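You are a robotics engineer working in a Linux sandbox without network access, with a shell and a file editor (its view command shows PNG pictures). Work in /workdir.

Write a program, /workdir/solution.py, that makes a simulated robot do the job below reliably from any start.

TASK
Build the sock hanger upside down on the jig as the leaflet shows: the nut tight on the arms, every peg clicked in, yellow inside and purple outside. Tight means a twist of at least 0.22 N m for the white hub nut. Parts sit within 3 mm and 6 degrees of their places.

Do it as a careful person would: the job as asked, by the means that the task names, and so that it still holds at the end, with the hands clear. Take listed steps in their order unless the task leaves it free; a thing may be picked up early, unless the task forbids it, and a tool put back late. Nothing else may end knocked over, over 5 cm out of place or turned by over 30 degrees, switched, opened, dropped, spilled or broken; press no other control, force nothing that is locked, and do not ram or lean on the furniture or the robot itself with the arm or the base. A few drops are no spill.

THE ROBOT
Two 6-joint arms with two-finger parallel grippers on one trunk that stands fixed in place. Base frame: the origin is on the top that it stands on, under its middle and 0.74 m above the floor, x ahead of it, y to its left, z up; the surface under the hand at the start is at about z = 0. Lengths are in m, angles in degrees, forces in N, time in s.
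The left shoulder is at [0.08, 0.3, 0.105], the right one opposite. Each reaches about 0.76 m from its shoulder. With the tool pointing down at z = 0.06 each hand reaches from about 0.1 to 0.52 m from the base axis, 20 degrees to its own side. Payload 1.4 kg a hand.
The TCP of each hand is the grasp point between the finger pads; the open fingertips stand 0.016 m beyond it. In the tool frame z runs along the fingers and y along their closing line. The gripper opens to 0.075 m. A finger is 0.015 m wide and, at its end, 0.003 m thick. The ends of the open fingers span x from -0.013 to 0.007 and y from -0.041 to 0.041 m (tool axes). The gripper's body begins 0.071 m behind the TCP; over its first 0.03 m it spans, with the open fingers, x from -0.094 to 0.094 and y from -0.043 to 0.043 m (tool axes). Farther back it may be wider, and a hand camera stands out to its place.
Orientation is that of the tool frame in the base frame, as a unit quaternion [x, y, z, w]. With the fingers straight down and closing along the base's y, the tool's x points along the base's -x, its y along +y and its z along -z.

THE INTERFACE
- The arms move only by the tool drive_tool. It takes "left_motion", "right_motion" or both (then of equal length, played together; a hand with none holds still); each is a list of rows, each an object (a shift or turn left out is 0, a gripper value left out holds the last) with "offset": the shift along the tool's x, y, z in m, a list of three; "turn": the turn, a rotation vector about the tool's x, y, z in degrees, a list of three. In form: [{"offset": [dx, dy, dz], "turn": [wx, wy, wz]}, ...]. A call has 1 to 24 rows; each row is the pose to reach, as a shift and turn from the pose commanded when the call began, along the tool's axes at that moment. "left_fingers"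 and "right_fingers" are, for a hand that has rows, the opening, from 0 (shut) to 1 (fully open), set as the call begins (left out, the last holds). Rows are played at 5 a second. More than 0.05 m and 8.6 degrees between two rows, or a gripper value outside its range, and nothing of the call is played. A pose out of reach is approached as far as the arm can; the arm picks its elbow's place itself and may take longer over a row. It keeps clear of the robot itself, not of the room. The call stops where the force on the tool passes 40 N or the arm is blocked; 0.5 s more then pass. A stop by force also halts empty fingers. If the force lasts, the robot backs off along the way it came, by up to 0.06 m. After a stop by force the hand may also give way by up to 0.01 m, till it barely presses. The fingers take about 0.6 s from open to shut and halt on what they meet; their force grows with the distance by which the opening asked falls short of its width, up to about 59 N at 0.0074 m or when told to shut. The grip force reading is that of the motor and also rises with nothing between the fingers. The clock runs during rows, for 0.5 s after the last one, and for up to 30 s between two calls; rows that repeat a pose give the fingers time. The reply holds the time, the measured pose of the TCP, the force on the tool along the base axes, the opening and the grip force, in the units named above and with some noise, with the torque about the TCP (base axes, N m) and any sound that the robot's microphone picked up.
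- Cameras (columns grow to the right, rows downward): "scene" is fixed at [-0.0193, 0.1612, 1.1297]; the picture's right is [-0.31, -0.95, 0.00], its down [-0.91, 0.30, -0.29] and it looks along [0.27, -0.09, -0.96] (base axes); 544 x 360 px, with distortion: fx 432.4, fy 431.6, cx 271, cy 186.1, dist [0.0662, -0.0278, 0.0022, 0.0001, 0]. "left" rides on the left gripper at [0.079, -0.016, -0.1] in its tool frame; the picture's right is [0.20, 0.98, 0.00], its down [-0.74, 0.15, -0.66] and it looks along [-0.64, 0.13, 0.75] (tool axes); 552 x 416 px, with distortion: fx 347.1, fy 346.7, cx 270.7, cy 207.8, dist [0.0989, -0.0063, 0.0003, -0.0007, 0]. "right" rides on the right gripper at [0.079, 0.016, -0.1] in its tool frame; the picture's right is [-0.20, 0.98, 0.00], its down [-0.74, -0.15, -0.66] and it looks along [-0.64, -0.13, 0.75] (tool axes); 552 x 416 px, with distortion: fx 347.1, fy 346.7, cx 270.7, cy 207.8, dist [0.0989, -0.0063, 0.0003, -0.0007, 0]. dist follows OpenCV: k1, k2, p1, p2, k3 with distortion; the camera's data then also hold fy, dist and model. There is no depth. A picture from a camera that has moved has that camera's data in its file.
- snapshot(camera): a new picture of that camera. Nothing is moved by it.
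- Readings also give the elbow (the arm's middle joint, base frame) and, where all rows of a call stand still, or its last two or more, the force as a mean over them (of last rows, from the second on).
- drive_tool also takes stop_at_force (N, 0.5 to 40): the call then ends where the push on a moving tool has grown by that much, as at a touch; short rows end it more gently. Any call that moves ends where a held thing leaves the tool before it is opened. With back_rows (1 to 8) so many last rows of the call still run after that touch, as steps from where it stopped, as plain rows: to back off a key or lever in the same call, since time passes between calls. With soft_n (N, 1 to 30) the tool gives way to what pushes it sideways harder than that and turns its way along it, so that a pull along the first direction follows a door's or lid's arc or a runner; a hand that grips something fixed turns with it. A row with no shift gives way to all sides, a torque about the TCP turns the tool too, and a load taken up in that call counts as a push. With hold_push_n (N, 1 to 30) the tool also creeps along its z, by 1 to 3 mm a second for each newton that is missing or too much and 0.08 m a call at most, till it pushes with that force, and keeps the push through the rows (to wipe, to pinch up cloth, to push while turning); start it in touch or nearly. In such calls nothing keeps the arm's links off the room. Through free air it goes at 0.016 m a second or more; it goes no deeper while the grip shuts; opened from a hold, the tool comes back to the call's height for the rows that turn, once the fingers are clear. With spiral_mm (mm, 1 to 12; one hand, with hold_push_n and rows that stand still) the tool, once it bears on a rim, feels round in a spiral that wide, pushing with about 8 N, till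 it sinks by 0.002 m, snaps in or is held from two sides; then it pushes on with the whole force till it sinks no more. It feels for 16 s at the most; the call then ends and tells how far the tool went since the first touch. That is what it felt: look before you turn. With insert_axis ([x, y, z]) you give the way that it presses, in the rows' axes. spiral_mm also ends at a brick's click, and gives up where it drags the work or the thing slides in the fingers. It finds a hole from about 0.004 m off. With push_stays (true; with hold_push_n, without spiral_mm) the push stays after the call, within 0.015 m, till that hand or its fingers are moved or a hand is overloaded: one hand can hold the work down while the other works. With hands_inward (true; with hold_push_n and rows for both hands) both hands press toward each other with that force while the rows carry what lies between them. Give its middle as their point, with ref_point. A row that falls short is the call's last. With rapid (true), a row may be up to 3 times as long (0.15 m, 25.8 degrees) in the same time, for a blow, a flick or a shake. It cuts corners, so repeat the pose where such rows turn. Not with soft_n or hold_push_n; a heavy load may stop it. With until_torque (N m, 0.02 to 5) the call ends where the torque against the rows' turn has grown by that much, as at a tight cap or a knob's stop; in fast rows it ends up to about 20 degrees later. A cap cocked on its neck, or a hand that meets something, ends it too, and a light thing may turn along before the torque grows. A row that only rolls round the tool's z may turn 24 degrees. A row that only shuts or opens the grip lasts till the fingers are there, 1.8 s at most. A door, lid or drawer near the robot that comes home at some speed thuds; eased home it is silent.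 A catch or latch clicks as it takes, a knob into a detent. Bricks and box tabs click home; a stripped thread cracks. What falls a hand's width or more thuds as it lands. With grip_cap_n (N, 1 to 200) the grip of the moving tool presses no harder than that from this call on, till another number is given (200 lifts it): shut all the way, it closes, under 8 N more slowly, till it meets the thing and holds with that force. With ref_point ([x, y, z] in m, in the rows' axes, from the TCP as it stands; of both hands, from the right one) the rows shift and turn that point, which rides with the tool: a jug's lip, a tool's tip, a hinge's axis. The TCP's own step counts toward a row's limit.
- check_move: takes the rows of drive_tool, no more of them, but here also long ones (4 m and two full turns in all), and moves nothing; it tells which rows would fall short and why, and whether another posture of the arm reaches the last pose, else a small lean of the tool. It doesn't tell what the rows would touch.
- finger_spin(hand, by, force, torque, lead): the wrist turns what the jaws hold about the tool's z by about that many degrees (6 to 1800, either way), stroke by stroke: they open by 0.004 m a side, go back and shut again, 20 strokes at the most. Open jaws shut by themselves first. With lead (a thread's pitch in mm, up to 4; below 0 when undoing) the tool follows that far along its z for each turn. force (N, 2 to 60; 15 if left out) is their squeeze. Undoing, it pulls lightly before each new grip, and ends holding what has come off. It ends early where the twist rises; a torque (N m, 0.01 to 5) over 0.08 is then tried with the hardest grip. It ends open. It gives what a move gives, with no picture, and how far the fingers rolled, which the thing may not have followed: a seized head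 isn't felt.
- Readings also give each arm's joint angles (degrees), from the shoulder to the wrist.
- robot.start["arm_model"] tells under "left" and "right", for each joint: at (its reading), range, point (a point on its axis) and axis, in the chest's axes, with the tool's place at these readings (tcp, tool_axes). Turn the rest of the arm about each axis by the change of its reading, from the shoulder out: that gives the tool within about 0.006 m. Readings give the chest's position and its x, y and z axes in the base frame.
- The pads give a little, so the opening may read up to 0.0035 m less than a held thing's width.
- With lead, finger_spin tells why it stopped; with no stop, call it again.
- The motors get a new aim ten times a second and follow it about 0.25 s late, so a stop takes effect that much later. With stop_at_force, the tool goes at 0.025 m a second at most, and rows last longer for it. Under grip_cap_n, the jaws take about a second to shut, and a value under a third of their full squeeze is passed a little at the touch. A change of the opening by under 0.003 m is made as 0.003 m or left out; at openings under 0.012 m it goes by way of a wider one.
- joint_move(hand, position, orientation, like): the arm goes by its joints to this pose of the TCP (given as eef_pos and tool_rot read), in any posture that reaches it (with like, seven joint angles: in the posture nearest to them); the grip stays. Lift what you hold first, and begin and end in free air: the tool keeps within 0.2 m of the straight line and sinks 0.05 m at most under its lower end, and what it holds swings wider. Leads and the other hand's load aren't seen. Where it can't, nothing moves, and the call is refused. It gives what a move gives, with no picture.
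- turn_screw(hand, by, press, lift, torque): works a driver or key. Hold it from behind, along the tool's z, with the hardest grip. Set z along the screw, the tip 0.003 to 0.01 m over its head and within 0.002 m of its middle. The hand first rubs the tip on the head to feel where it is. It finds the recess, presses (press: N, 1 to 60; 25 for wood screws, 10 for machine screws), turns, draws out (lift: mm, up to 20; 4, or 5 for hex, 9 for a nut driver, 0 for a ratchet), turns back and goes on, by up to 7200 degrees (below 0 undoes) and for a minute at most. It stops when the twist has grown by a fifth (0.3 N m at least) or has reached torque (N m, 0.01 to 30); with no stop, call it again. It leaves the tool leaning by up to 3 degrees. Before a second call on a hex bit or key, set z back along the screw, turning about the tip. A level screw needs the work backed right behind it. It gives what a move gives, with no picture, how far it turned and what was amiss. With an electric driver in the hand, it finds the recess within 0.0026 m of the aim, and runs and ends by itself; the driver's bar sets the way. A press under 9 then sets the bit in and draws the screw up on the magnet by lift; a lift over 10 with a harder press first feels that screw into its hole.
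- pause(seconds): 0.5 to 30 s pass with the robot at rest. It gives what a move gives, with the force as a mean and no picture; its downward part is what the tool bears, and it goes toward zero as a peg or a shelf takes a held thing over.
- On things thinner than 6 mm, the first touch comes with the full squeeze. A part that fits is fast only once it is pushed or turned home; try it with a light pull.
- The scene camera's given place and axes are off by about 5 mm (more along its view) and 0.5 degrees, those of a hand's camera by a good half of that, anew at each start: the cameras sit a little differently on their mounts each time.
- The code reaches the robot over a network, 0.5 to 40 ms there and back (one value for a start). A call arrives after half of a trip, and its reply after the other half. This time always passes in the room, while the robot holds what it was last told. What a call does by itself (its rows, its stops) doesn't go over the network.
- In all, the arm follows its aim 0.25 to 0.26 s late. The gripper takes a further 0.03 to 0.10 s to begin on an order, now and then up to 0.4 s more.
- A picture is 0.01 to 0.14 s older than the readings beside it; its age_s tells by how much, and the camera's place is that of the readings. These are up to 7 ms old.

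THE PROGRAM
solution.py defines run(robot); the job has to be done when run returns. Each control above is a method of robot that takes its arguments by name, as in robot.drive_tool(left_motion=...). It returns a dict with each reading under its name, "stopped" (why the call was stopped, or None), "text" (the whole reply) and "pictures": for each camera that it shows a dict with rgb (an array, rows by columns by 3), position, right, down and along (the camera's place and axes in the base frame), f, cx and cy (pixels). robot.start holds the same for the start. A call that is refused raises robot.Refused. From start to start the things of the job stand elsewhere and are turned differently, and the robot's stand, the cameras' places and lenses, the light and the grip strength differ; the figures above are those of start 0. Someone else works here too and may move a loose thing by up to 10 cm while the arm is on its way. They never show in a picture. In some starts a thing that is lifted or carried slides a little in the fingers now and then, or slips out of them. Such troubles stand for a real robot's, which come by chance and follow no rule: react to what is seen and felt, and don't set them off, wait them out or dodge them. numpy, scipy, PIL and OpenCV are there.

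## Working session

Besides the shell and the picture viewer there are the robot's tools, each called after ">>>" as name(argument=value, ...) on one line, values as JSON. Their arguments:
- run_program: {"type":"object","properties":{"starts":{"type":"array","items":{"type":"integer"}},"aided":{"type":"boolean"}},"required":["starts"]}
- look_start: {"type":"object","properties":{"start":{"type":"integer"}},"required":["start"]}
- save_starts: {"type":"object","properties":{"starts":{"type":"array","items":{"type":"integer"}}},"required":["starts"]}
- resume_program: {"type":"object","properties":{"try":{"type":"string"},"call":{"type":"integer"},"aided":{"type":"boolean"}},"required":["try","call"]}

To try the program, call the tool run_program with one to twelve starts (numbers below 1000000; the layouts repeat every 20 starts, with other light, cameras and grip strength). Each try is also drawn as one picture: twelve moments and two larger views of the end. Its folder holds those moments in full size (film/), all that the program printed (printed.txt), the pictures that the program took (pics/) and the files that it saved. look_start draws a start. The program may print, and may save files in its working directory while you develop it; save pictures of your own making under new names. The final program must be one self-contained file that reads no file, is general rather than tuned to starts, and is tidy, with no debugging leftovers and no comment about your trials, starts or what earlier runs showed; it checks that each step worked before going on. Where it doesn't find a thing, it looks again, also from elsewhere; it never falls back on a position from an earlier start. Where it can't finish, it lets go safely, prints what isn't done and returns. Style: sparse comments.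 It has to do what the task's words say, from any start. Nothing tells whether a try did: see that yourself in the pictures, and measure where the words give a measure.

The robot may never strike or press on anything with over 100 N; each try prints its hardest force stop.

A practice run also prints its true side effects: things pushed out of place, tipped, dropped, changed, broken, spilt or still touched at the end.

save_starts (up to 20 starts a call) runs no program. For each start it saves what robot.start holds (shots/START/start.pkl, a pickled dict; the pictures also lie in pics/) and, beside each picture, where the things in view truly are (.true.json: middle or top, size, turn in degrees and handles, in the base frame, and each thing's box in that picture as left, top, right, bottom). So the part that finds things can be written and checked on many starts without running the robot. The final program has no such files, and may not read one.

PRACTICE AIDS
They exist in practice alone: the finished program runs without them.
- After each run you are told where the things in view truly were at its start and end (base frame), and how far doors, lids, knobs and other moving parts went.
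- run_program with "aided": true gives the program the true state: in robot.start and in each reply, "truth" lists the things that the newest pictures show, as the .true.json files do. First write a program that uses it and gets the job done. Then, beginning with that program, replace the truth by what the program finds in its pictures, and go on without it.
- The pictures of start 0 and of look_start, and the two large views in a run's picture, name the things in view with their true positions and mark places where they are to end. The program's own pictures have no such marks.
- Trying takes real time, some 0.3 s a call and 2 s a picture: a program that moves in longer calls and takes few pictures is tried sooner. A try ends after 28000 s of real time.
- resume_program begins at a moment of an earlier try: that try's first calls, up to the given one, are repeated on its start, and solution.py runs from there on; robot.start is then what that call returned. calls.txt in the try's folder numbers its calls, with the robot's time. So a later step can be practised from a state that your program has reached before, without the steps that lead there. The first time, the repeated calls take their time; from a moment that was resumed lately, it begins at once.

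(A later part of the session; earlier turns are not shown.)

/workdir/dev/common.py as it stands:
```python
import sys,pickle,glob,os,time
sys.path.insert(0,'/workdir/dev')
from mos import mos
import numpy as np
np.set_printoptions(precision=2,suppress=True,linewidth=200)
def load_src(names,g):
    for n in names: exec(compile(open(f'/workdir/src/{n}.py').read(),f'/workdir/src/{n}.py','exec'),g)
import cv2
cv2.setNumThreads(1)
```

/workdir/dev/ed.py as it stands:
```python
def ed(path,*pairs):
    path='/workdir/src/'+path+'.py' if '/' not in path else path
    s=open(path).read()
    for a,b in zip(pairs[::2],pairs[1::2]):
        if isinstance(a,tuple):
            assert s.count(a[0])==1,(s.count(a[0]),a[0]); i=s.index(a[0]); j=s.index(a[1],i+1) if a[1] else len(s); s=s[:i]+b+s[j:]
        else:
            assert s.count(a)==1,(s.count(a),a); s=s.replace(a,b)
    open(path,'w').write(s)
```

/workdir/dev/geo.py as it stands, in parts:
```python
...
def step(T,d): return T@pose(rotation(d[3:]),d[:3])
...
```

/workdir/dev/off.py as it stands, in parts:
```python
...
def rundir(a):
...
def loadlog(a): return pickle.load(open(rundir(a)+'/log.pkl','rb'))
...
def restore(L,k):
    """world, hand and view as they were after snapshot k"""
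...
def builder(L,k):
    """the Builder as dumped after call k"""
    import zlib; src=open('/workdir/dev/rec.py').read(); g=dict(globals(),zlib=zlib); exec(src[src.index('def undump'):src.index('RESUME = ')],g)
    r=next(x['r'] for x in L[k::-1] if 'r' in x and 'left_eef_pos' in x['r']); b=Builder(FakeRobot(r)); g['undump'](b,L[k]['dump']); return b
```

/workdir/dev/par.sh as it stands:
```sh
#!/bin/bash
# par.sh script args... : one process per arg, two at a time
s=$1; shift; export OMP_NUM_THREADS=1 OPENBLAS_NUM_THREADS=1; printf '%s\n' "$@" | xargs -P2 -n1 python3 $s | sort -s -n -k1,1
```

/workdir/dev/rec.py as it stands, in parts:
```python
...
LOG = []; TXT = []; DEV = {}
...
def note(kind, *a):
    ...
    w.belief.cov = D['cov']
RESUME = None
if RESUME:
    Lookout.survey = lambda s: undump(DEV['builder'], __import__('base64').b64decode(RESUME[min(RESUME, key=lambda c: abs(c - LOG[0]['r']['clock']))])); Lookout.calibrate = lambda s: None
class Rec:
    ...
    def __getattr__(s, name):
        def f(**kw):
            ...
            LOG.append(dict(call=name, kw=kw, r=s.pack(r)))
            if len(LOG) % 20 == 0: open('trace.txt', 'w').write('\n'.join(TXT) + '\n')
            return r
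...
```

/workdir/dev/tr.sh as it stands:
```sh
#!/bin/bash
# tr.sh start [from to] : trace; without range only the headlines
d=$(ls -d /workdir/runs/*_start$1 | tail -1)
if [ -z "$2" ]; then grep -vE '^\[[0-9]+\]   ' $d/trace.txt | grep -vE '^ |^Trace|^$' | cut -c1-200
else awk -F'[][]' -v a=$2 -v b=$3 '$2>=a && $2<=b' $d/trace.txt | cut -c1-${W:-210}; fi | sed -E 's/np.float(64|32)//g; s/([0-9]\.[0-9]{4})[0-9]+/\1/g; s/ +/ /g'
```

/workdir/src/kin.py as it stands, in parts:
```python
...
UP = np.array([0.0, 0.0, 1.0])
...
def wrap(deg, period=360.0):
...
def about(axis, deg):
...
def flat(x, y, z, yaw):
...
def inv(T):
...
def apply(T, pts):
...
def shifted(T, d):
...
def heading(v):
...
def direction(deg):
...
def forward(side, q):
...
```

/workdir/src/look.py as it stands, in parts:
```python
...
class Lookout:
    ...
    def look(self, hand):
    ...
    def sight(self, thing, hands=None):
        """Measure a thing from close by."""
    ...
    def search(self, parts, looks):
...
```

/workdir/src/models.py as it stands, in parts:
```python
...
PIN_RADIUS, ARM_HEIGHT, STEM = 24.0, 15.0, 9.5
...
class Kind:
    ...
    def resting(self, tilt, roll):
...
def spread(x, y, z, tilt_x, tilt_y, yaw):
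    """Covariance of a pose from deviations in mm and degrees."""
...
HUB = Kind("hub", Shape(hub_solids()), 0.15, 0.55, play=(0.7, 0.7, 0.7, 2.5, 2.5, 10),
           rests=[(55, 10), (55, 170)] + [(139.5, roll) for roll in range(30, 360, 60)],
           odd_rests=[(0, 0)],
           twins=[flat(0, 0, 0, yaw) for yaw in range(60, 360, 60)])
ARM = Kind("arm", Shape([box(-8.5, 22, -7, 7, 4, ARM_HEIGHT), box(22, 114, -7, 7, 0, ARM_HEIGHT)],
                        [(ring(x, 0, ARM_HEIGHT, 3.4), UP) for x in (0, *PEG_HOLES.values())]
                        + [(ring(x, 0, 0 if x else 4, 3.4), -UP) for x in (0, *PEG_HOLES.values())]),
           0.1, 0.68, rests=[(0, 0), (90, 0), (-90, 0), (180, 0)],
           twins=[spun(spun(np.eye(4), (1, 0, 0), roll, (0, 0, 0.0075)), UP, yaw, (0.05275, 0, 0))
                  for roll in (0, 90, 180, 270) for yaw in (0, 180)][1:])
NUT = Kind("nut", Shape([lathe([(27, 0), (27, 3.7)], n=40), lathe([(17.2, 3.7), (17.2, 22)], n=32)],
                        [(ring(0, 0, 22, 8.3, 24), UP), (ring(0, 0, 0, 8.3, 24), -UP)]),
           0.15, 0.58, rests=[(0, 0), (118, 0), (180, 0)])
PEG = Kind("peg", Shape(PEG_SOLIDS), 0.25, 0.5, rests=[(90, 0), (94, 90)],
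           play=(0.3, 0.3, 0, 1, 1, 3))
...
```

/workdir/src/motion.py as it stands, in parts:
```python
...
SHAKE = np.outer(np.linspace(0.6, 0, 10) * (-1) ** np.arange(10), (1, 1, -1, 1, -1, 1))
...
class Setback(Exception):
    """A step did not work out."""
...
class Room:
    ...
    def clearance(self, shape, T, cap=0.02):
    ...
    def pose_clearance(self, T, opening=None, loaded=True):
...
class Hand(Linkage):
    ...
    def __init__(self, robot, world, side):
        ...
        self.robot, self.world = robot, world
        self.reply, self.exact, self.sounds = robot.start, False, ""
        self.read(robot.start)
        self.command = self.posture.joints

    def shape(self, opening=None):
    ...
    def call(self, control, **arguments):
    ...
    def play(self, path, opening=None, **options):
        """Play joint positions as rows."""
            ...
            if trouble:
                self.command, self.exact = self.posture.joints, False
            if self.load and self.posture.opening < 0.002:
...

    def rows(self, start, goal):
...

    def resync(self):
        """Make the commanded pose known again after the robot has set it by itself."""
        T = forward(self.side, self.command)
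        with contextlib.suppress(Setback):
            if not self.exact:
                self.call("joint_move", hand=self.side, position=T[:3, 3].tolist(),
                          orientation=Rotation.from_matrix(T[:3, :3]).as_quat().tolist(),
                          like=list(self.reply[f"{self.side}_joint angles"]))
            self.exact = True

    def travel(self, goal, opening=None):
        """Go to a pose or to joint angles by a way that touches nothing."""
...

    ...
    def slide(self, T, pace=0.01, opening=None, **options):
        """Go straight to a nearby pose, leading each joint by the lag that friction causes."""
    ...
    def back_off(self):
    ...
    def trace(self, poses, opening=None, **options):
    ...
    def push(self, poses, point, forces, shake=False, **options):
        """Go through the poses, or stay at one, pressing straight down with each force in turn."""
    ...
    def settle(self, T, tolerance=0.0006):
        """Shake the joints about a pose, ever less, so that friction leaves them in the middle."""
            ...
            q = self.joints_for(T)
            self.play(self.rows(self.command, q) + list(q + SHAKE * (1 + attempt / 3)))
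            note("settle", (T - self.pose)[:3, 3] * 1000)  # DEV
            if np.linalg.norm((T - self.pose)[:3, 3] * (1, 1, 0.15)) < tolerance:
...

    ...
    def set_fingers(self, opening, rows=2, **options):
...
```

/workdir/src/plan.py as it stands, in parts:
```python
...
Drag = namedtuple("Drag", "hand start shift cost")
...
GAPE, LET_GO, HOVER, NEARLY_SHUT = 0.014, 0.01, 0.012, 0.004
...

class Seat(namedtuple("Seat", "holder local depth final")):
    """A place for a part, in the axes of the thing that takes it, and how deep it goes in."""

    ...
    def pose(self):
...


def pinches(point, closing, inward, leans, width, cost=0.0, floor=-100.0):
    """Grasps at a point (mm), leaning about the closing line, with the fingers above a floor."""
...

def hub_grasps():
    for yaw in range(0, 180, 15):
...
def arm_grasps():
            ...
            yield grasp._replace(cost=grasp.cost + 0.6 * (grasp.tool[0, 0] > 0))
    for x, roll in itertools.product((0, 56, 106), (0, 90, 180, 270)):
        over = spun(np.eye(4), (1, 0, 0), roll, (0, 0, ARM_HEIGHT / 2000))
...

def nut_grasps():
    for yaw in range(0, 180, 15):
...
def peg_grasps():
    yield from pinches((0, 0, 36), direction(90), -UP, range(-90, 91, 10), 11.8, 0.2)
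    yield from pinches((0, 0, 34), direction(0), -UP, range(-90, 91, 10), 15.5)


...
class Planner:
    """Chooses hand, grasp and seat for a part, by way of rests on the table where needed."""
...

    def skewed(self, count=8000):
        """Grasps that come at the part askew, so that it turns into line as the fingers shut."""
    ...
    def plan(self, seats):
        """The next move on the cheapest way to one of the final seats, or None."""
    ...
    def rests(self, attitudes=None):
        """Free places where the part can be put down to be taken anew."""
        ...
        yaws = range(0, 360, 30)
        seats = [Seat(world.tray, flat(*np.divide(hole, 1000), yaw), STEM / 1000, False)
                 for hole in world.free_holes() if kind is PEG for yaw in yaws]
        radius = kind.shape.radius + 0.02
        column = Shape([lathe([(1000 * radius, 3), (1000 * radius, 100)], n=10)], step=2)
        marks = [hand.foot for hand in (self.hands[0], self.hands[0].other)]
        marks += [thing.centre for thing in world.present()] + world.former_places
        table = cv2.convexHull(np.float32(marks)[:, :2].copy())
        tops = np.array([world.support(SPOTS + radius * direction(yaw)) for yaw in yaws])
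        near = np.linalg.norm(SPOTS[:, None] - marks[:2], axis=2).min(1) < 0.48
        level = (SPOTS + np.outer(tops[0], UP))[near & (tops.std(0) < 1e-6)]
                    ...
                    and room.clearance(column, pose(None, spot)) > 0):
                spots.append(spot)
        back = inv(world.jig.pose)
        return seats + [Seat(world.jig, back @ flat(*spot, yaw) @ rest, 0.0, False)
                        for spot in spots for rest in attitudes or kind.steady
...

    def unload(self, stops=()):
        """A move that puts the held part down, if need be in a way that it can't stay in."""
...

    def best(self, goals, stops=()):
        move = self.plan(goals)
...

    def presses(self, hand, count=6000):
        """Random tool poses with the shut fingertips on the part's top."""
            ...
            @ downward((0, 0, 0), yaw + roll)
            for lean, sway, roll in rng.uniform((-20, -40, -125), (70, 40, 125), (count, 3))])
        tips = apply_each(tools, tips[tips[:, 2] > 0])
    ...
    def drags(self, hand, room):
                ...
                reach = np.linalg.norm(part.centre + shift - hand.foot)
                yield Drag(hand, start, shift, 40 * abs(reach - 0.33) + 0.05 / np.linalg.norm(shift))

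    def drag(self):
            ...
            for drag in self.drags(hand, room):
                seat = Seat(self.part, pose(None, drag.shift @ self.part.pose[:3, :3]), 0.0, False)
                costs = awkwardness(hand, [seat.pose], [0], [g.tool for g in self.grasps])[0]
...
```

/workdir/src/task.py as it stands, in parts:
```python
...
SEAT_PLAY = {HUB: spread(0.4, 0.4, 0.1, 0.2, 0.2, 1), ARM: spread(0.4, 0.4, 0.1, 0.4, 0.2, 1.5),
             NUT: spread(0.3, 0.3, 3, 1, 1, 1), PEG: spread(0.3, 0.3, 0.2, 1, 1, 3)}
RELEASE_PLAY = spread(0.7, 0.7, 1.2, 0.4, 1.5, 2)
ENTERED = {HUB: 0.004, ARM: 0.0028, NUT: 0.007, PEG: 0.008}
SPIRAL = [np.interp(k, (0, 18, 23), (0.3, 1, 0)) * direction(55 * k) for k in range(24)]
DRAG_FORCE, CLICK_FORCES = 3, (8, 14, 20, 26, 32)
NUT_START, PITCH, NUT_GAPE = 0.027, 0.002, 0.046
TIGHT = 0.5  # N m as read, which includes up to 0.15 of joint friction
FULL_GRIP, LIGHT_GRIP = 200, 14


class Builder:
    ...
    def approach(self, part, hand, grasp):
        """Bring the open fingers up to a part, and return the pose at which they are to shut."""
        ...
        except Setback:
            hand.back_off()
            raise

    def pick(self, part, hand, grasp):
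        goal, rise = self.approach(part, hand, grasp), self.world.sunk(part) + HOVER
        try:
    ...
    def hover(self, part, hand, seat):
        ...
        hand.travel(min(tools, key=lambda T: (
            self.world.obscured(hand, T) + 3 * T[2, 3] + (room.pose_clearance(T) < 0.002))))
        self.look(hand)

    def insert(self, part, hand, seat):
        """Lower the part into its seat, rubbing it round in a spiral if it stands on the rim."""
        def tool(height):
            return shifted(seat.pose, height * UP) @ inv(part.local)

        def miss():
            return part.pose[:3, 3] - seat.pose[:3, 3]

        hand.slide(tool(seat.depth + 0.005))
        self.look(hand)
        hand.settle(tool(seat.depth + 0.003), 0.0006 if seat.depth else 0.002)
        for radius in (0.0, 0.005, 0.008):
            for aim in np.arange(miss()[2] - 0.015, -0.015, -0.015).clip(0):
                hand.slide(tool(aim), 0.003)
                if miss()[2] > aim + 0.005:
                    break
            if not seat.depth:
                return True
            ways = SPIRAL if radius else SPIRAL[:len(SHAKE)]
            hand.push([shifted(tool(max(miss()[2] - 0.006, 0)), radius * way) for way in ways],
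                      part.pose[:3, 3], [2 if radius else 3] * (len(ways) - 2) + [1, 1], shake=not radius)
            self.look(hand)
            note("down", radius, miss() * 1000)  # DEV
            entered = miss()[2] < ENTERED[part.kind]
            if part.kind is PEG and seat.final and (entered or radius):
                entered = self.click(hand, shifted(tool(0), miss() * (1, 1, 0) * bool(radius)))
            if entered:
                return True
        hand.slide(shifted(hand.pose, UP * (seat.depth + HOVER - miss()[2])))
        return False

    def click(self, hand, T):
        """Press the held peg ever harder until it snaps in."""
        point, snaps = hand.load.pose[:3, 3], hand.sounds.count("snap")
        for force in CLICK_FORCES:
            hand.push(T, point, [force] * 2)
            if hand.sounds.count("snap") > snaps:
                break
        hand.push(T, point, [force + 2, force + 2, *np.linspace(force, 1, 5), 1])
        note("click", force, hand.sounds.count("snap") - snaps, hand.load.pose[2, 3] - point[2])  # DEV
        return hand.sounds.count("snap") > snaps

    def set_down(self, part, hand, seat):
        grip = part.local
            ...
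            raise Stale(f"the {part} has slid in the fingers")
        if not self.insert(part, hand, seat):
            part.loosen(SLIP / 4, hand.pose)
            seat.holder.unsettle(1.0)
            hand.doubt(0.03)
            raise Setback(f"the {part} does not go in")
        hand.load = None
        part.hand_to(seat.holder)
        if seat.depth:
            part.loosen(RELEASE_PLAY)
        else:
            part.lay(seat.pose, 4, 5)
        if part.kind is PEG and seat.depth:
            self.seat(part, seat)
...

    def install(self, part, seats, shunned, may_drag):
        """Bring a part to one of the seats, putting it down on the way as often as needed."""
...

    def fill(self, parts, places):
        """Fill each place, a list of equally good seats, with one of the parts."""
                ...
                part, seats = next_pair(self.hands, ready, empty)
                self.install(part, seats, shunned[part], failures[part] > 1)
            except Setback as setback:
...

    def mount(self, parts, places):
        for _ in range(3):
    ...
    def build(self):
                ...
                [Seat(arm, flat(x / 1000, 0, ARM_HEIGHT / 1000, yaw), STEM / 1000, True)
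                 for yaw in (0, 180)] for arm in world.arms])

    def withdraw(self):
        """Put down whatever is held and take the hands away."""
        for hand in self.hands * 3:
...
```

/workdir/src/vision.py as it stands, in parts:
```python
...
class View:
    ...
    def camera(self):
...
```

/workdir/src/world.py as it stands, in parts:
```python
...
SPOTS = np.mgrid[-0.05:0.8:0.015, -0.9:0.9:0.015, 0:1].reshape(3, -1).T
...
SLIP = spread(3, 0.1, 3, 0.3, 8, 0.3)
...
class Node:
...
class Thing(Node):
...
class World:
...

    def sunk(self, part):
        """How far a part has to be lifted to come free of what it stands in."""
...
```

```bash
cd /workdir/dev && cat > s3.py <<'E'
from off import *
np.set_printoptions(precision=1,suppress=True,linewidth=200)
L=loadlog(sys.argv[1])[:1000]; R=[[] for _ in range(6)]
import re
marks=[(int(m[1]),m[2]) for m in re.finditer(r'\[(\d+)\] (MARK|tight|click)',open(rundir(sys.argv[1])+'/trace.txt').read())]
im=np.full((330,1500,3),255,np.uint8); C=[(0,0,255),(0,160,0),(255,0,0),(0,180,220),(200,0,200),(90,90,90)]
for y in range(-5,6): cv2.line(im,(0,165+30*y),(1500,165+30*y),(0,0,0) if y==0 else (225,)*3)
X=lambda k:int((k-250)*2)
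for k,n in marks: cv2.line(im,(X(k),0),(X(k),330),(200,200,200) if n=='click' else (0,0,0))
for k,e in enumerate(L):
    if 'state' not in e or k<250: continue
    w,h,v=restore(L,k)
    for i,a in enumerate(w.arms):
        if a.known and a is not h.load and .07<a.centre[2]<.08 and np.linalg.norm(a.centre-v.camera[:3,3])<.24:
            f,s=w.refine(v,a,a.pose,spread(1,1,.3,.1,.1,4),a.pose,10)
            if f and s>.5 and f.score>.85: cv2.circle(im,(X(k),int(165-30*wrap(heading(f.pose[:3,0])-heading(w.jig.pose[:3,0]),60))),3,C[i],-1)
cv2.imwrite(f'/tmp/y{sys.argv[1][4:]}.png',im)
E
./par.sh s3.py 023:2 023:4 023:0; python3 -c "
import cv2,numpy as np; cv2.imwrite('../v/a.png',np.vstack([cv2.imread(f'/tmp/y{k}.png') for k in (2,4,0)]))"; W=150 ./tr.sh 2 762 782 | grep -v look; grep -h "click\|tight\|torques" ../runs/023_start{2,4}/trace.txt | cut -c1-60 | tr '\n' ' '
```

```text
[762] r 1376 tcp [495.4 64.12 130.5 ] lag [ -4.73 -2.76 -13.42] F [-1.3, -1.2, 1.2] M [-0.03, -0.06, -0.01] w 0.0111 50.7 
[763] down 0.005 [2.45 1.31 8.53]
[764] r 1378 tcp [494.85 63.88 128.3 ] lag [-24.11 -19.17 -63.12] F [0.5, -0.9, 10.3] M [-0.06, 0.04, 0.04] w 0.0111 51.1 
[765] r 1379 tcp [493.28 63.14 125.45] lag [-45.72 -35.96 -97.25] F [0.5, 0.7, 16.3] M [0.01, 0.0, -0.04] w 0.0111 50.5 
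[766] r 1380 tcp [492.04 62.07 121.28] lag [ -70.65 -55.03 -124.77] F [-1.5, 0.0, 21.7] M [-0.02, -0.01, -0.04] w 0.0111 50.5 
[767] r 1381 tcp [490.55 62.6 114.11] lag [ -96.89 -78.01 -143.05] F [0.1, 0.7, 28.0] M [0.04, -0.16, 0.03] w 0.0111 50.9 
[768] r 1383 tcp [505.01 73.23 136.38] lag [-140.69 -109.91 -185.41] F [-0.7, -0.7, 0.3] M [0.04, 0.05, -0.01] w 0.0111 51.4 stopped in row 3 (rig
[768] SETBACK stopped in row 3 (right hand): the arm was blocked; the commanded pose is now the measured one ['install', 'set_down', 'insert', 'click'
[768] PUT purple peg [0.51 0.08 0.12] right cost 4.35 w 0.0111 at [-0.49 -0.17 34.84] lean 45 41 to [ 0.28 -0.06 0.08] tilt 4 1 True cpu 82
[769] r 1387 tcp [265.96 -78.05 150.92] lag [12.35 10.56 -6.8 ] F [0.1, 0.3, -0.2] M [0.0, -0.02, -0.02] w 0.0111 50.7 {'stops so far': 1}
[772] r 1389 tcp [280.23 -70.8 136.07] lag [ 1.14 -0.16 0.36] F [0.1, 0.8, 0.6] M [-0.01, 0.04, -0.01] w 0.0111 50.9 {'stops so far': 1}
[774] r 1392 tcp [279.42 -70.56 134.44] lag [ 0.83 -0.22 0.39] F [0.4, 0.2, 0.0] M [-0.02, 0.01, 0.02] w 0.0111 50.9 {'stops so far': 1} settle [
[775] r 1395 tcp [279.45 -70.57 133.99] lag [ 0.85 -0.2 0.91] F [0.0, -0.3, 0.5] M [0.0, 0.02, 0.02] w 0.0111 51 {'stops so far': 1} settle [ 0.
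[776] r 1397 tcp [280.23 -70.42 135.11] lag [-0.05 -0.4 -0.3 ] F [-0.1, 1.4, 0.4] M [0.02, -0.06, 0.0] w 0.0111 51.4 {'stops so far': 1} settle [
[777] r 1399 tcp [280.02 -70.4 128.14] lag [-0.05 -0.36 -7.82] F [-1.6, -1.5, 4.7] M [-0.15, 0.1, -0.01] w 0.0111 50.6 {'stops so far': 1}
[778] r 1402 tcp [280.42 -70.92 127.76] lag [ -2.99 -2.49 -10.38] F [-2.0, -1.3, 4.2] M [-0.13, 0.06, -0.06] w 0.0111 51.2 {'stops so far': 1}
[779] down 0 [0.44 0.13 6.17]
[780] r 1403 tcp [279.46 -71.1 126.14] lag [-22.46 -23.19 -38.97] F [-1.1, -0.5, 9.7] M [-0.05, 0.02, -0.01] w 0.0111 51.1 {'stops so far': 1}
[781] r 1404 tcp [277.7 -71.5 121.25] lag [-41.41 -42.34 -55.3 ] F [-0.6, 0.3, 16.0] M [0.0, -0.03, -0.02] w 0.0111 51.2 {'stops so far': 1}
[782] r 1405 tcp [276.01 -72.54 113.65] lag [-61.73 -63.62 -64.91] F [0.7, 1.6, 18.4] M [0.07, -0.15, -0.06] w 0.0111 51.4 {'heard': 'snap', 'stop
[466] torques [0.   0.19 0.23 0.42 0.44 0.54 0.53] [474] tight 0.01661 [500] click 20 1 -0.006571 [527] click 14 1 -0.006573 [557] click 20 1 -0.006382 [591] click 32 0 -0.001115 [600] click 32 0 -0.0004311 [622] click 32 0 -0.0004886 [631] click 32 0 -0.0003057 [650] click 20 1 -0.007601 [679] click 20 1 -0.006318 [707] click 20 1 -0.006941 [736] click 20 1 -0.006854 [768] SETBACK stopped in row 3 (right hand): the arm was blo [783] click 20 1 -0.005958 [814] SETBACK stopped in row 3 (right hand): the arm was blo [830] click 20 1 -0.007126 [855] click 14 1 -0.005629 [910] click 20 1 -0.006546 [937] click 20 1 -0.006451 [550] torques [0.   0.02 0.03 0.14 0.1  0.25 0.18 0.3  0.37  [558] tight 0.01575 [585] click 20 1 -0.006494 [612] click 14 1 -0.005929 [665] click 20 1 -0.006618 [693] click 14 1 -0.005435 [727] click 32 0 -0.0007151 [733] click 14 1 -0.005211 [763] click 20 1 -0.005876 [792] click 20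 1 -0.005952 [822] click 20 1 -0.006405 [851] click 14 1 -0.005086 [880] click 14 1 -0.005335 [933] click 20 1 -0.005409 [963] click 20 1 -0.006557 
```

View /workdir/v/a.png

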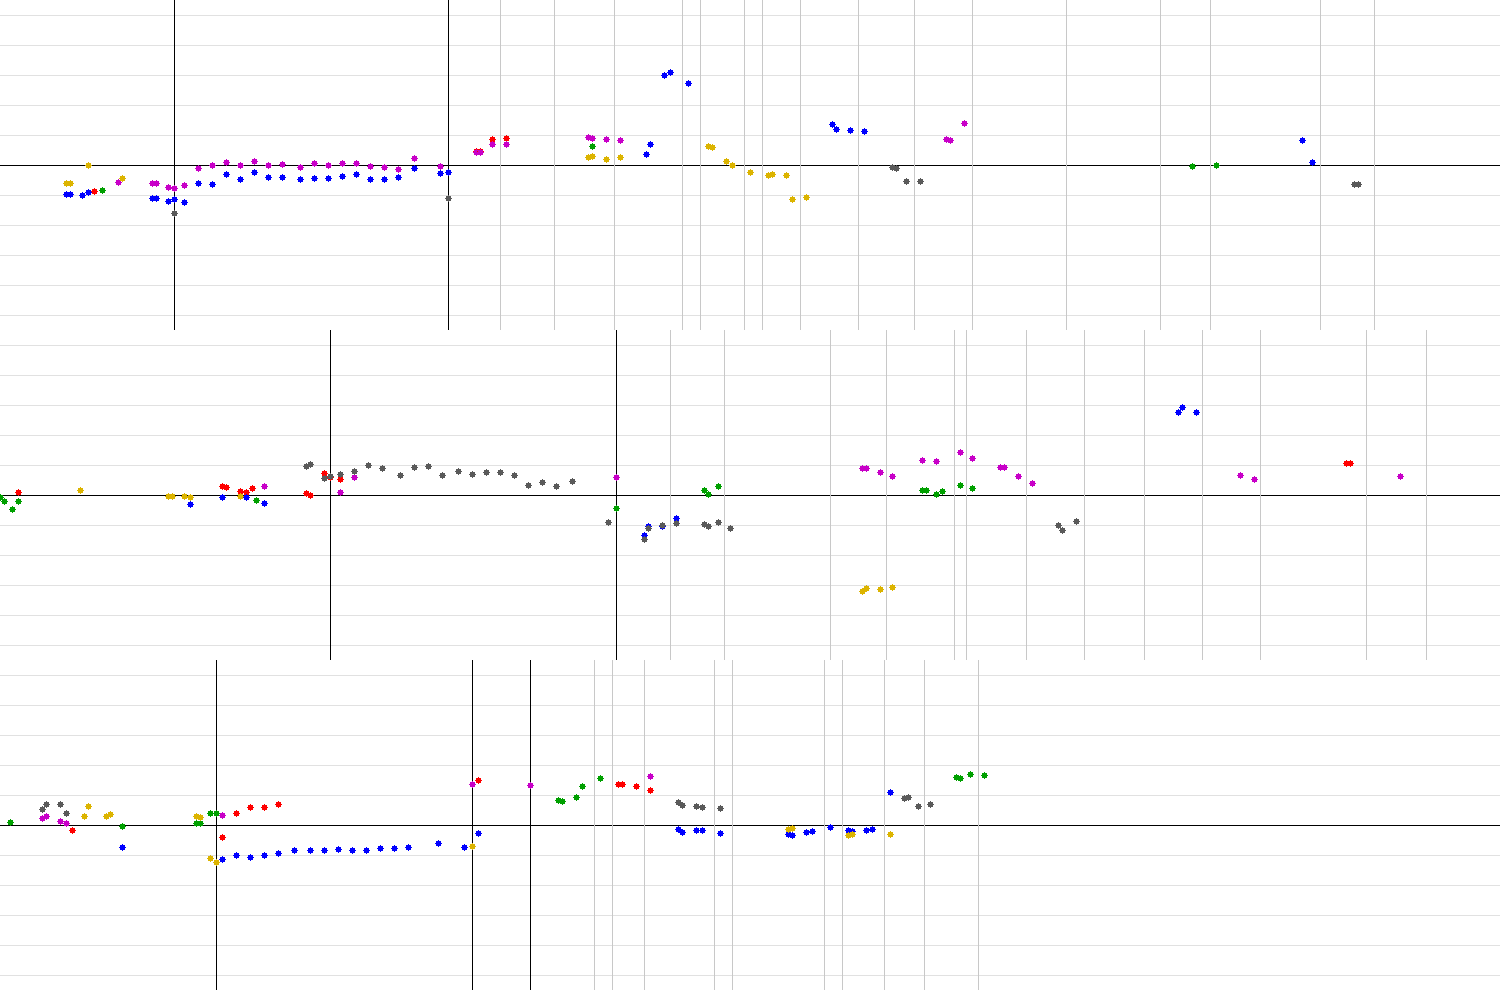

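```bash
cd /workdir/dev
python3 - <<'E'
from ed import ed
ed('motion','''self.reply, self.exact, self.sounds = robot.start, False, ""''','''self.reply, self.sounds = robot.start, ""''',
'self.command, self.exact = self.posture.joints, False','self.command = self.posture.joints',
('    def resync(self):','    def travel'),'''    def resync(self):
        """Command the pose outright; rows are relative, so their small errors add up."""
        T = forward(self.side, self.command)
        with contextlib.suppress(Setback):
            self.call("joint_move", hand=self.side, position=T[:3, 3].tolist(),
                      orientation=Rotation.from_matrix(T[:3, :3]).as_quat().tolist(),
                      like=list(self.reply[f"{self.side}_joint angles"]))

''',
'''            self.play(self.rows(self.command, q) + list(q + SHAKE * (1 + attempt / 3)))
''','''            if attempt:
                self.command = q + np.clip((self.posture.joints - q) / 2, -0.3, 0.3)
            self.play(self.rows(self.command, q) + list(q + SHAKE * (1 + attempt / 5)))
''')
ed('world','''    def sunk(self, part):''','''    def on_table(self, spots):
        """Whether spots lie on the stretch of table that the robot and the things mark out."""
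        back = inv(self.axes())
        marks = apply(back, [0 * UP, *self.former_places, *(t.centre for t in self.present())])
        x, y, _ = apply(back, spots).T
        return (x > marks[0, 0] + 0.02) & (y > marks[:, 1].min() - 0.02) & (y < marks[:, 1].max() + 0.02)

    def sunk(self, part):''')
ed('plan','''class Seat(namedtuple("Seat", "holder local depth final")):''','''class Seat(namedtuple("Seat", "holder local depth final steady", defaults=(False, True))):''',
('''    for x, roll in itertools.product((0, 56, 106)''','def nut_grasps'),'''    for x in (0, 106):
        yield from pinches((x, 0, 0), direction(90), -UP, leans, 14, 2.0, 2.5)
    for x, roll in itertools.product((5, 56, 100), (90, 180, 270)):
        yield from lying_pinches(ARM.resting(roll, 0), (x, 0, 7.5), direction(90), leans, 14.5, 6)


''',
'''def hub_grasps():''','''def lying_pinches(rest, point, closing, leans, width, floor):
    """Grasps from above on a part that lies on its side."""
    point = 1000 * apply(rest, np.divide(point, 1000))
    for grasp in pinches(point, closing, -UP, leans, width, 1.0, floor):
        yield grasp._replace(tool=inv(rest) @ grasp.tool)


def hub_grasps():''',
'''    yield from pinches((0, 0, 36), direction(90), -UP, range(-90, 91, 10), 11.8, 0.2)
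    yield from pinches((0, 0, 34), direction(0), -UP, range(-90, 91, 10), 15.5)
''','''    yield from pinches((0, 0, 36), direction(90), -UP, range(-60, 61, 10), 11.8, 0.2)
    yield from pinches((0, 0, 34), direction(0), -UP, range(-60, 61, 10), 15.5)
    leans = (-44, -40, -34, -28, -15, 0, 15, 28, 34, 40, 44)
    for tilt, roll, width in ((90, 0, 15.5), (94, 90, 11.8), (90, 180, 15.5), (94, 270, 11.8)):
        yield from lying_pinches(PEG.resting(tilt, roll), (0, 0, 33), direction(0), leans, width, 2)
''',
('''        marks = [hand.foot for hand in (self''','''        tops = np.array('''),'''        feet = [hand.foot for hand in self.hands]
''',
('''        near = np.linalg.norm(SPOTS[:, None] - marks''','''                spots.append(spot)'''),'''        near = np.linalg.norm(SPOTS[:, None] - feet, axis=2).min(1) < 0.55
        level = (SPOTS + np.outer(tops[0], UP))[near & (tops.std(0) < 1e-6) & world.on_table(SPOTS)]
        spots = []
        for spot in world.rng.permutation(level):
            if (all(np.linalg.norm(spot - other) > 0.07 for other in spots)
                    and room.clearance(column, pose(None, spot)) > 0):
''',
'''yaw), STEM / 1000, False)
                 for hole in world.free_holes() if kind is PEG for yaw in yaws]''','''yaw), STEM / 1000)
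                 for hole in world.free_holes() if kind is PEG and not attitudes for yaw in yaws]''',
'''flat(*spot, yaw) @ rest, 0.0, False)''','''flat(*spot, yaw) @ rest, 0.0, steady=not attitudes)''',
('    def unload(self','    def best(self'),'''    def rest_at(self, seats):
        move = self.plan([seat._replace(final=True) for seat in seats])
        return move and move._replace(seat=move.seat._replace(final=False))

    def unload(self, stops=()):
        """A move that puts the held part down, if need be in a way that it can't stay in."""
        T = self.part.pose
        lowest = apply(T, self.part.kind.shape.corners)[:, 2].min()
        T = shifted(T, -np.append(self.part.centre[:2], lowest))
        return self.rest_at([*stops, *self.rests()]) or self.rest_at(self.rests([T]))

    def roll_over(self):
        """A move that stands an overturned arm on an edge, from which it tips towards upright."""
        if self.part.kind is not ARM or self.part.pose[2, 2] > 0.95:
            return None
        roll = 33 if self.part.pose[2, 2] > -0.3 else 123
        move = self.rest_at(self.rests([shifted(ARM.resting(tilt, 0), 0.006 * UP)
                                        for tilt in (roll, -roll)]))
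        return move and move._replace(
            seat=move.seat._replace(local=shifted(move.seat.local, -0.006 * UP)))

''',
'rng.uniform((-20, -40, -125), (70, 40, 125)','rng.uniform((-45, -45, -125), (70, 45, 125)','count=6000','count=8000',
'''                yield Drag(hand, start, shift, 40 * abs(reach - 0.33) + 0.05 / np.linalg.norm(shift))''',
'''                if self.world.on_table(part.centre + shift):
                    yield Drag(hand, start, shift, 40 * abs(reach - 0.35) + 3 / (len(shifts) - 2))''',
'''pose(None, drag.shift @ self.part.pose[:3, :3]), 0.0, False)''','''pose(None, drag.shift @ self.part.pose[:3, :3]), 0.0)''')
ed('task',('ENTERED = {','NUT_START, PITCH'),'''SWING = spread(0.1, 0.1, 0, 0, 0, 1.2)
ENTERED = {HUB: 0.004, ARM: 0.0028, NUT: 0.007, PEG: 0.004}
PEG_IN_MOUTH = 0.0086
TAPS = [0 * UP] * 2 + [0.002 * direction(yaw) for yaw in (0, 180, 60, 240, 120, 300)]
DRAG_FORCE, CLICK_FORCES = 3, np.arange(3, 29, 1.5)
''',
('    def insert(self','    def set_down'),'''    def insert(self, part, hand, seat):
        """Lower the part into its seat; where it lands on the rim, try again close by."""
        def tool(height):
            return shifted(seat.pose, aside + height * UP) @ inv(part.local)

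        def miss():
            return part.pose[:3, 3] - seat.pose[:3, 3]

        presses = 3 * (part.kind is PEG and seat.final)
        for aside in TAPS @ about(UP, heading(hand.pose[:3, 0])).T:
            hand.slide(tool(seat.depth + 0.005), 0.005)
            self.watch(hand, seat)
            hand.settle(tool(seat.depth + 0.004), 0.0006 if seat.depth else 0.002)
            for aim in np.arange(miss()[2] - 0.015, -0.015, -0.015).clip(0):
                hand.slide(tool(aim), 0.003)
                if miss()[2] > aim + 0.005:
                    break
            if not seat.depth:
                return True
            hand.push(tool(max(miss()[2] - 0.005, 0)), part.pose[:3, 3],
                      [2.5] * (len(SHAKE) - 2) + [1, 1], shake=True)
            self.watch(hand, seat)
            note("down", aside * 1000, miss() * 1000)  # DEV
            if presses and miss()[2] < PEG_IN_MOUTH and math.hypot(*miss()[:2]) < 0.004:
                if self.click(hand, shifted(tool(0), (miss() - aside) * (1, 1, 0))):
                    return True
                if not (presses := presses - 1):
                    break
            elif not presses and miss()[2] < ENTERED[part.kind]:
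                return True
            hand.slide(shifted(hand.pose, UP * max(seat.depth + 0.004 - miss()[2], 0.003)), 0.005)
        return False

    def watch(self, hand, seat):
        """Look at a seat, bearing in mind that a mounted arm swings at a touch."""
        if seat.holder.kind is ARM:
            seat.holder.loosen(SWING)
        return self.look(hand)

    def click(self, hand, T):
        """Press the held peg ever harder until it snaps in."""
        point, snaps = hand.load.pose[:3, 3], hand.sounds.count("snap")
        with contextlib.suppress(Setback):
            for forces in CLICK_FORCES.reshape(-1, 3):
                hand.push(T, hand.load.pose[:3, 3], forces)
                if hand.sounds.count("snap") > snaps or hand.reply[f"{hand.side}_ft_force"][2] > 30:
                    break
            hand.push(T, hand.load.pose[:3, 3], [forces[-1] + 1, *np.linspace(forces[-1] + 2, 1, 7), 1])
        note("click", forces[-1], hand.sounds.count("snap") - snaps, hand.load.pose[2, 3] - point[2])  # DEV
        return hand.sounds.count("snap") > snaps

''',
'''(room.pose_clearance(T) < 0.002))))
        self.look(hand)''','''(room.pose_clearance(T) < 0.002))))
        self.watch(hand, seat)''',
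('''        if not self.insert(part, hand, seat):''','''        hand.load = None'''),'''        try:
            if not self.insert(part, hand, seat):
                raise Setback(f"the {part} does not go in")
        except Setback:
            if hand.load:
                part.loosen(SLIP / 4, hand.pose)
                rise = seat.depth + HOVER + seat.pose[2, 3] - part.pose[2, 3]
                hand.slide(shifted(hand.pose, UP * max(rise, 0.005)), 0.005)
            seat.holder.unsettle(1.0)
            hand.doubt(0.03)
            raise
''',
'''        hand.back_off()
        view = self.look(hand)
''','''        hand.back_off()
        if not seat.steady:
            self.world.lose(part)
        view = self.watch(hand, seat)
''',
('    def install(self','    def fill(self'),'''    def install(self, part, seats, shunned, failures):
        """Bring a part to one of the seats, putting it down on the way as often as needed."""
        move = None
        for _ in range(10):
            self.lookout.search([part], 8)
            if not part.known:
                raise Setback(f"the {part} was not found")
            planner, last = Planner(self.hands, part, shunned), move
            stops = last.stops if last else []
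            weary = planner.held and not last and failures % 2 == 0
            move = (weary and planner.rest_at(planner.rests()) or planner.roll_over()
                    or planner.best(seats, stops) or planner.held and planner.unload(stops))
            if not move:
                self.make_reachable(part, planner, failures > 1)
                continue
            note("move", part, move)  # DEV
            if planner.held and last and last.seat.final and not move.seat.final:
                shunned.append((last.hand, last.grasp))
            try:
                if planner.held:
                    self.set_down(part, move.hand, move.seat)
                else:
                    self.pick(part, move.hand, move.grasp)
            except Stale as stale:
                note("stale", stale)  # DEV
            except Setback:
                shunned.append((move.hand, move.grasp))
                raise
            if part.seat:
                return
        raise Setback(f"the {part} does not stay as it is put")

    def make_reachable(self, part, planner, may_drag):
        """Drag a part that can't be gripped; before it comes to that, see how it really lies."""
        drag = may_drag and not part.parent and planner.drag()
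        note("drag", drag and drag[2:])  # DEV
        if drag:
            with contextlib.suppress(Stale):
                self.drag(part, drag.hand, drag.start, drag.shift)
            return
        part.clearest = 0.0
        if not (planner.held or self.sight(part)):
            self.world.lose(part)
        raise Setback(f"the {part} can't be reached")

''','shunned[part], failures[part] > 1)','shunned[part], failures[part])',
'''        hand.back_off()
        nut.loosen(spread(0.1, 0.1, 1.5, 0.3, 0.3, 0))
        self.sight(nut)
''','''        hand.back_off()
''',
'''    def mount(self''','''    def swung(self, arm):
        """Measure how many degrees a mounted arm stands off its line."""
        self.world.hub.loosen(SEAT_PLAY[HUB] / 10)
        arm.loosen(SWING)
        self.sight(arm)
        note("swung", wrap(heading(arm.local[:3, 0]), 60), wrap(heading(self.world.hub.local[:3, 0]), 60))  # DEV
        return abs(wrap(heading(arm.local[:3, 0]), 60))

    def straighten(self, peg):
        """Take an outer peg lightly and swing its arm into line."""
        arm = peg.parent
        place = Seat(arm.parent, arm.seat.local @ peg.seat.local, 0.0, True)
        move = Planner(self.hands, peg).plan([place])
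        if move is None:
            raise Setback("a crooked arm can't be reached")
        hand, grasp = move.hand, move.grasp
        now = self.approach(peg, hand, grasp)
        goal = place.pose @ grasp.tool
        start = goal @ pose(None, (inv(goal) @ now)[:3, 3] * (1, 0.3, 1))
        try:
            hand.slide(start, 0.005)
            hand.set_fingers(0.0, rows=4, grip_cap_n=LIGHT_GRIP)
            hand.slide(goal, 0.001)
        finally:
            hand.set_fingers(grasp.opening)
            hand.back_off()
        self.watch(hand, peg.seat)

    def align(self):
        for _ in range(3):
            crooked = False
            for peg in self.world.pegs[6:]:
                if self.swung(peg.parent) > STRAIGHT:
                    crooked = True
                    with contextlib.suppress(Setback):
                        self.straighten(peg)
            if not crooked:
                return

    def mount(self''',
'''                 for yaw in (0, 180)] for arm in world.arms])
''','''                 for yaw in (0, 180)] for arm in world.arms])
        note("mark")  # DEV
        self.align()
''','FULL_GRIP, LIGHT_GRIP = 200, 14','FULL_GRIP, LIGHT_GRIP = 200, 14\nSTRAIGHT = 1.1')
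ed('/workdir/dev/rec.py','''            if len(LOG) % 20 == 0''','''            if r.get('clock', 0) > LOG[0]['r']['clock'] + CAP or time.process_time() > 600: raise KeyboardInterrupt('dev cap')
            if len(LOG) % 20 == 0''','RESUME = None','RESUME = None\nCAP = 3000')
E
grep -n "held thing left" ../runs/023_start*/trace.txt | cut -c1-60; W=170 ./tr.sh 0 322 330
```

```text
../runs/023_start0/trace.txt:368:[324]    l 521 tcp [497.45 
../runs/023_start0/trace.txt:371:[326] SETBACK stopped in ro
[322] l 517.3 tcp [498.28 50.04 24.88] lag [-0.69 1.55 -3.23] F [0.2, 0.1, 0.0] M [0.03, 0.01, 0.02] w 0.0647 0 
[323] l 520 tcp [496.47 50.82 21.75] lag [1.36 0.18 2.19] F [-1.8, 1.1, -0.5] M [-0.03, -0.04, 0.0] w 0.0647 0.1 settle [ 1.14 -0.14 2.15]
[324] l 521 tcp [497.45 50.53 23.38] lag [0.26 0.38 0.49] F [-1.05, 0.38, -0.09] M [0.0, -0.02, 0.02] w 0.0385 0 stopped in row 2 (left hand): the held thing left th
[325] l 522.2 tcp [497.5 50.45 23.58] lag [ 0. 0.11 -0.21] F [1.08, -0.37, 0.32] M [0.01, 0.01, 0.03] w 0.0647 0 
[326] l 523.9 tcp [492.84 52.58 53.5 ] lag [-0.34 -0.81 1.85] F [-0.6, 0.0, -0.3] M [0.01, -0.03, -0.01] w 0.0647 0.1 
[326] SETBACK stopped in row 2 (left hand): the held thing left the tool; the commanded pose is now the measured one ['install', 'pick', 'set_fingers', 'play']
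[326] DRAG False
[327] l 532.1 tcp [224.83 485.55 198.74] lag [1.6 0.49 1.65] F [1.0, -0.1, 2.9] M [-0.04, 0.08, 0.05] w 0.0647 0 
[329] r 538.4 tcp [511.84 -17.62 85.12] lag [-0.15 0.14 -1.08] F [7.7, 1.3, 1.0] M [-0.02, 0.07, 0.02] w 0.0048 0 
[330] look arm 76 s72 r5 x10|arm 53 s74 r3 x3|arm 51 s42 r4 x1|nut 86 s100 r25 x0|arm 51 s42 r4 x1 +0pegs
[330] SETBACK the nut can't be reached ['install']
[330] PICK nut [0.5 0.05 0.01] left cost 3.877 w 0.0344 at [ 0. 0. 17.85] lean 10 10 to [0.34 0.05 0.1 ] tilt 0 0 True cpu 68
```

```bash
cd /workdir && ls && wc -l src/*.py && cat dev/mk.sh
```

```text
dev
pics
runs
shots
solution.py
src
start0
v
worlds
   184 src/kin.py
   113 src/look.py
    90 src/models.py
   339 src/motion.py
   320 src/plan.py
   132 src/shape.py
   468 src/task.py
   185 src/vision.py
   665 src/world.py
  2496 total
#!/bin/bash
# mk.sh [extra files]: dev build
cd /workdir; cat src/{kin,shape,models,vision,world,motion,plan,look}.py "$@" dev/rec.py > solution.py; python3 -B -c "import solution"
```

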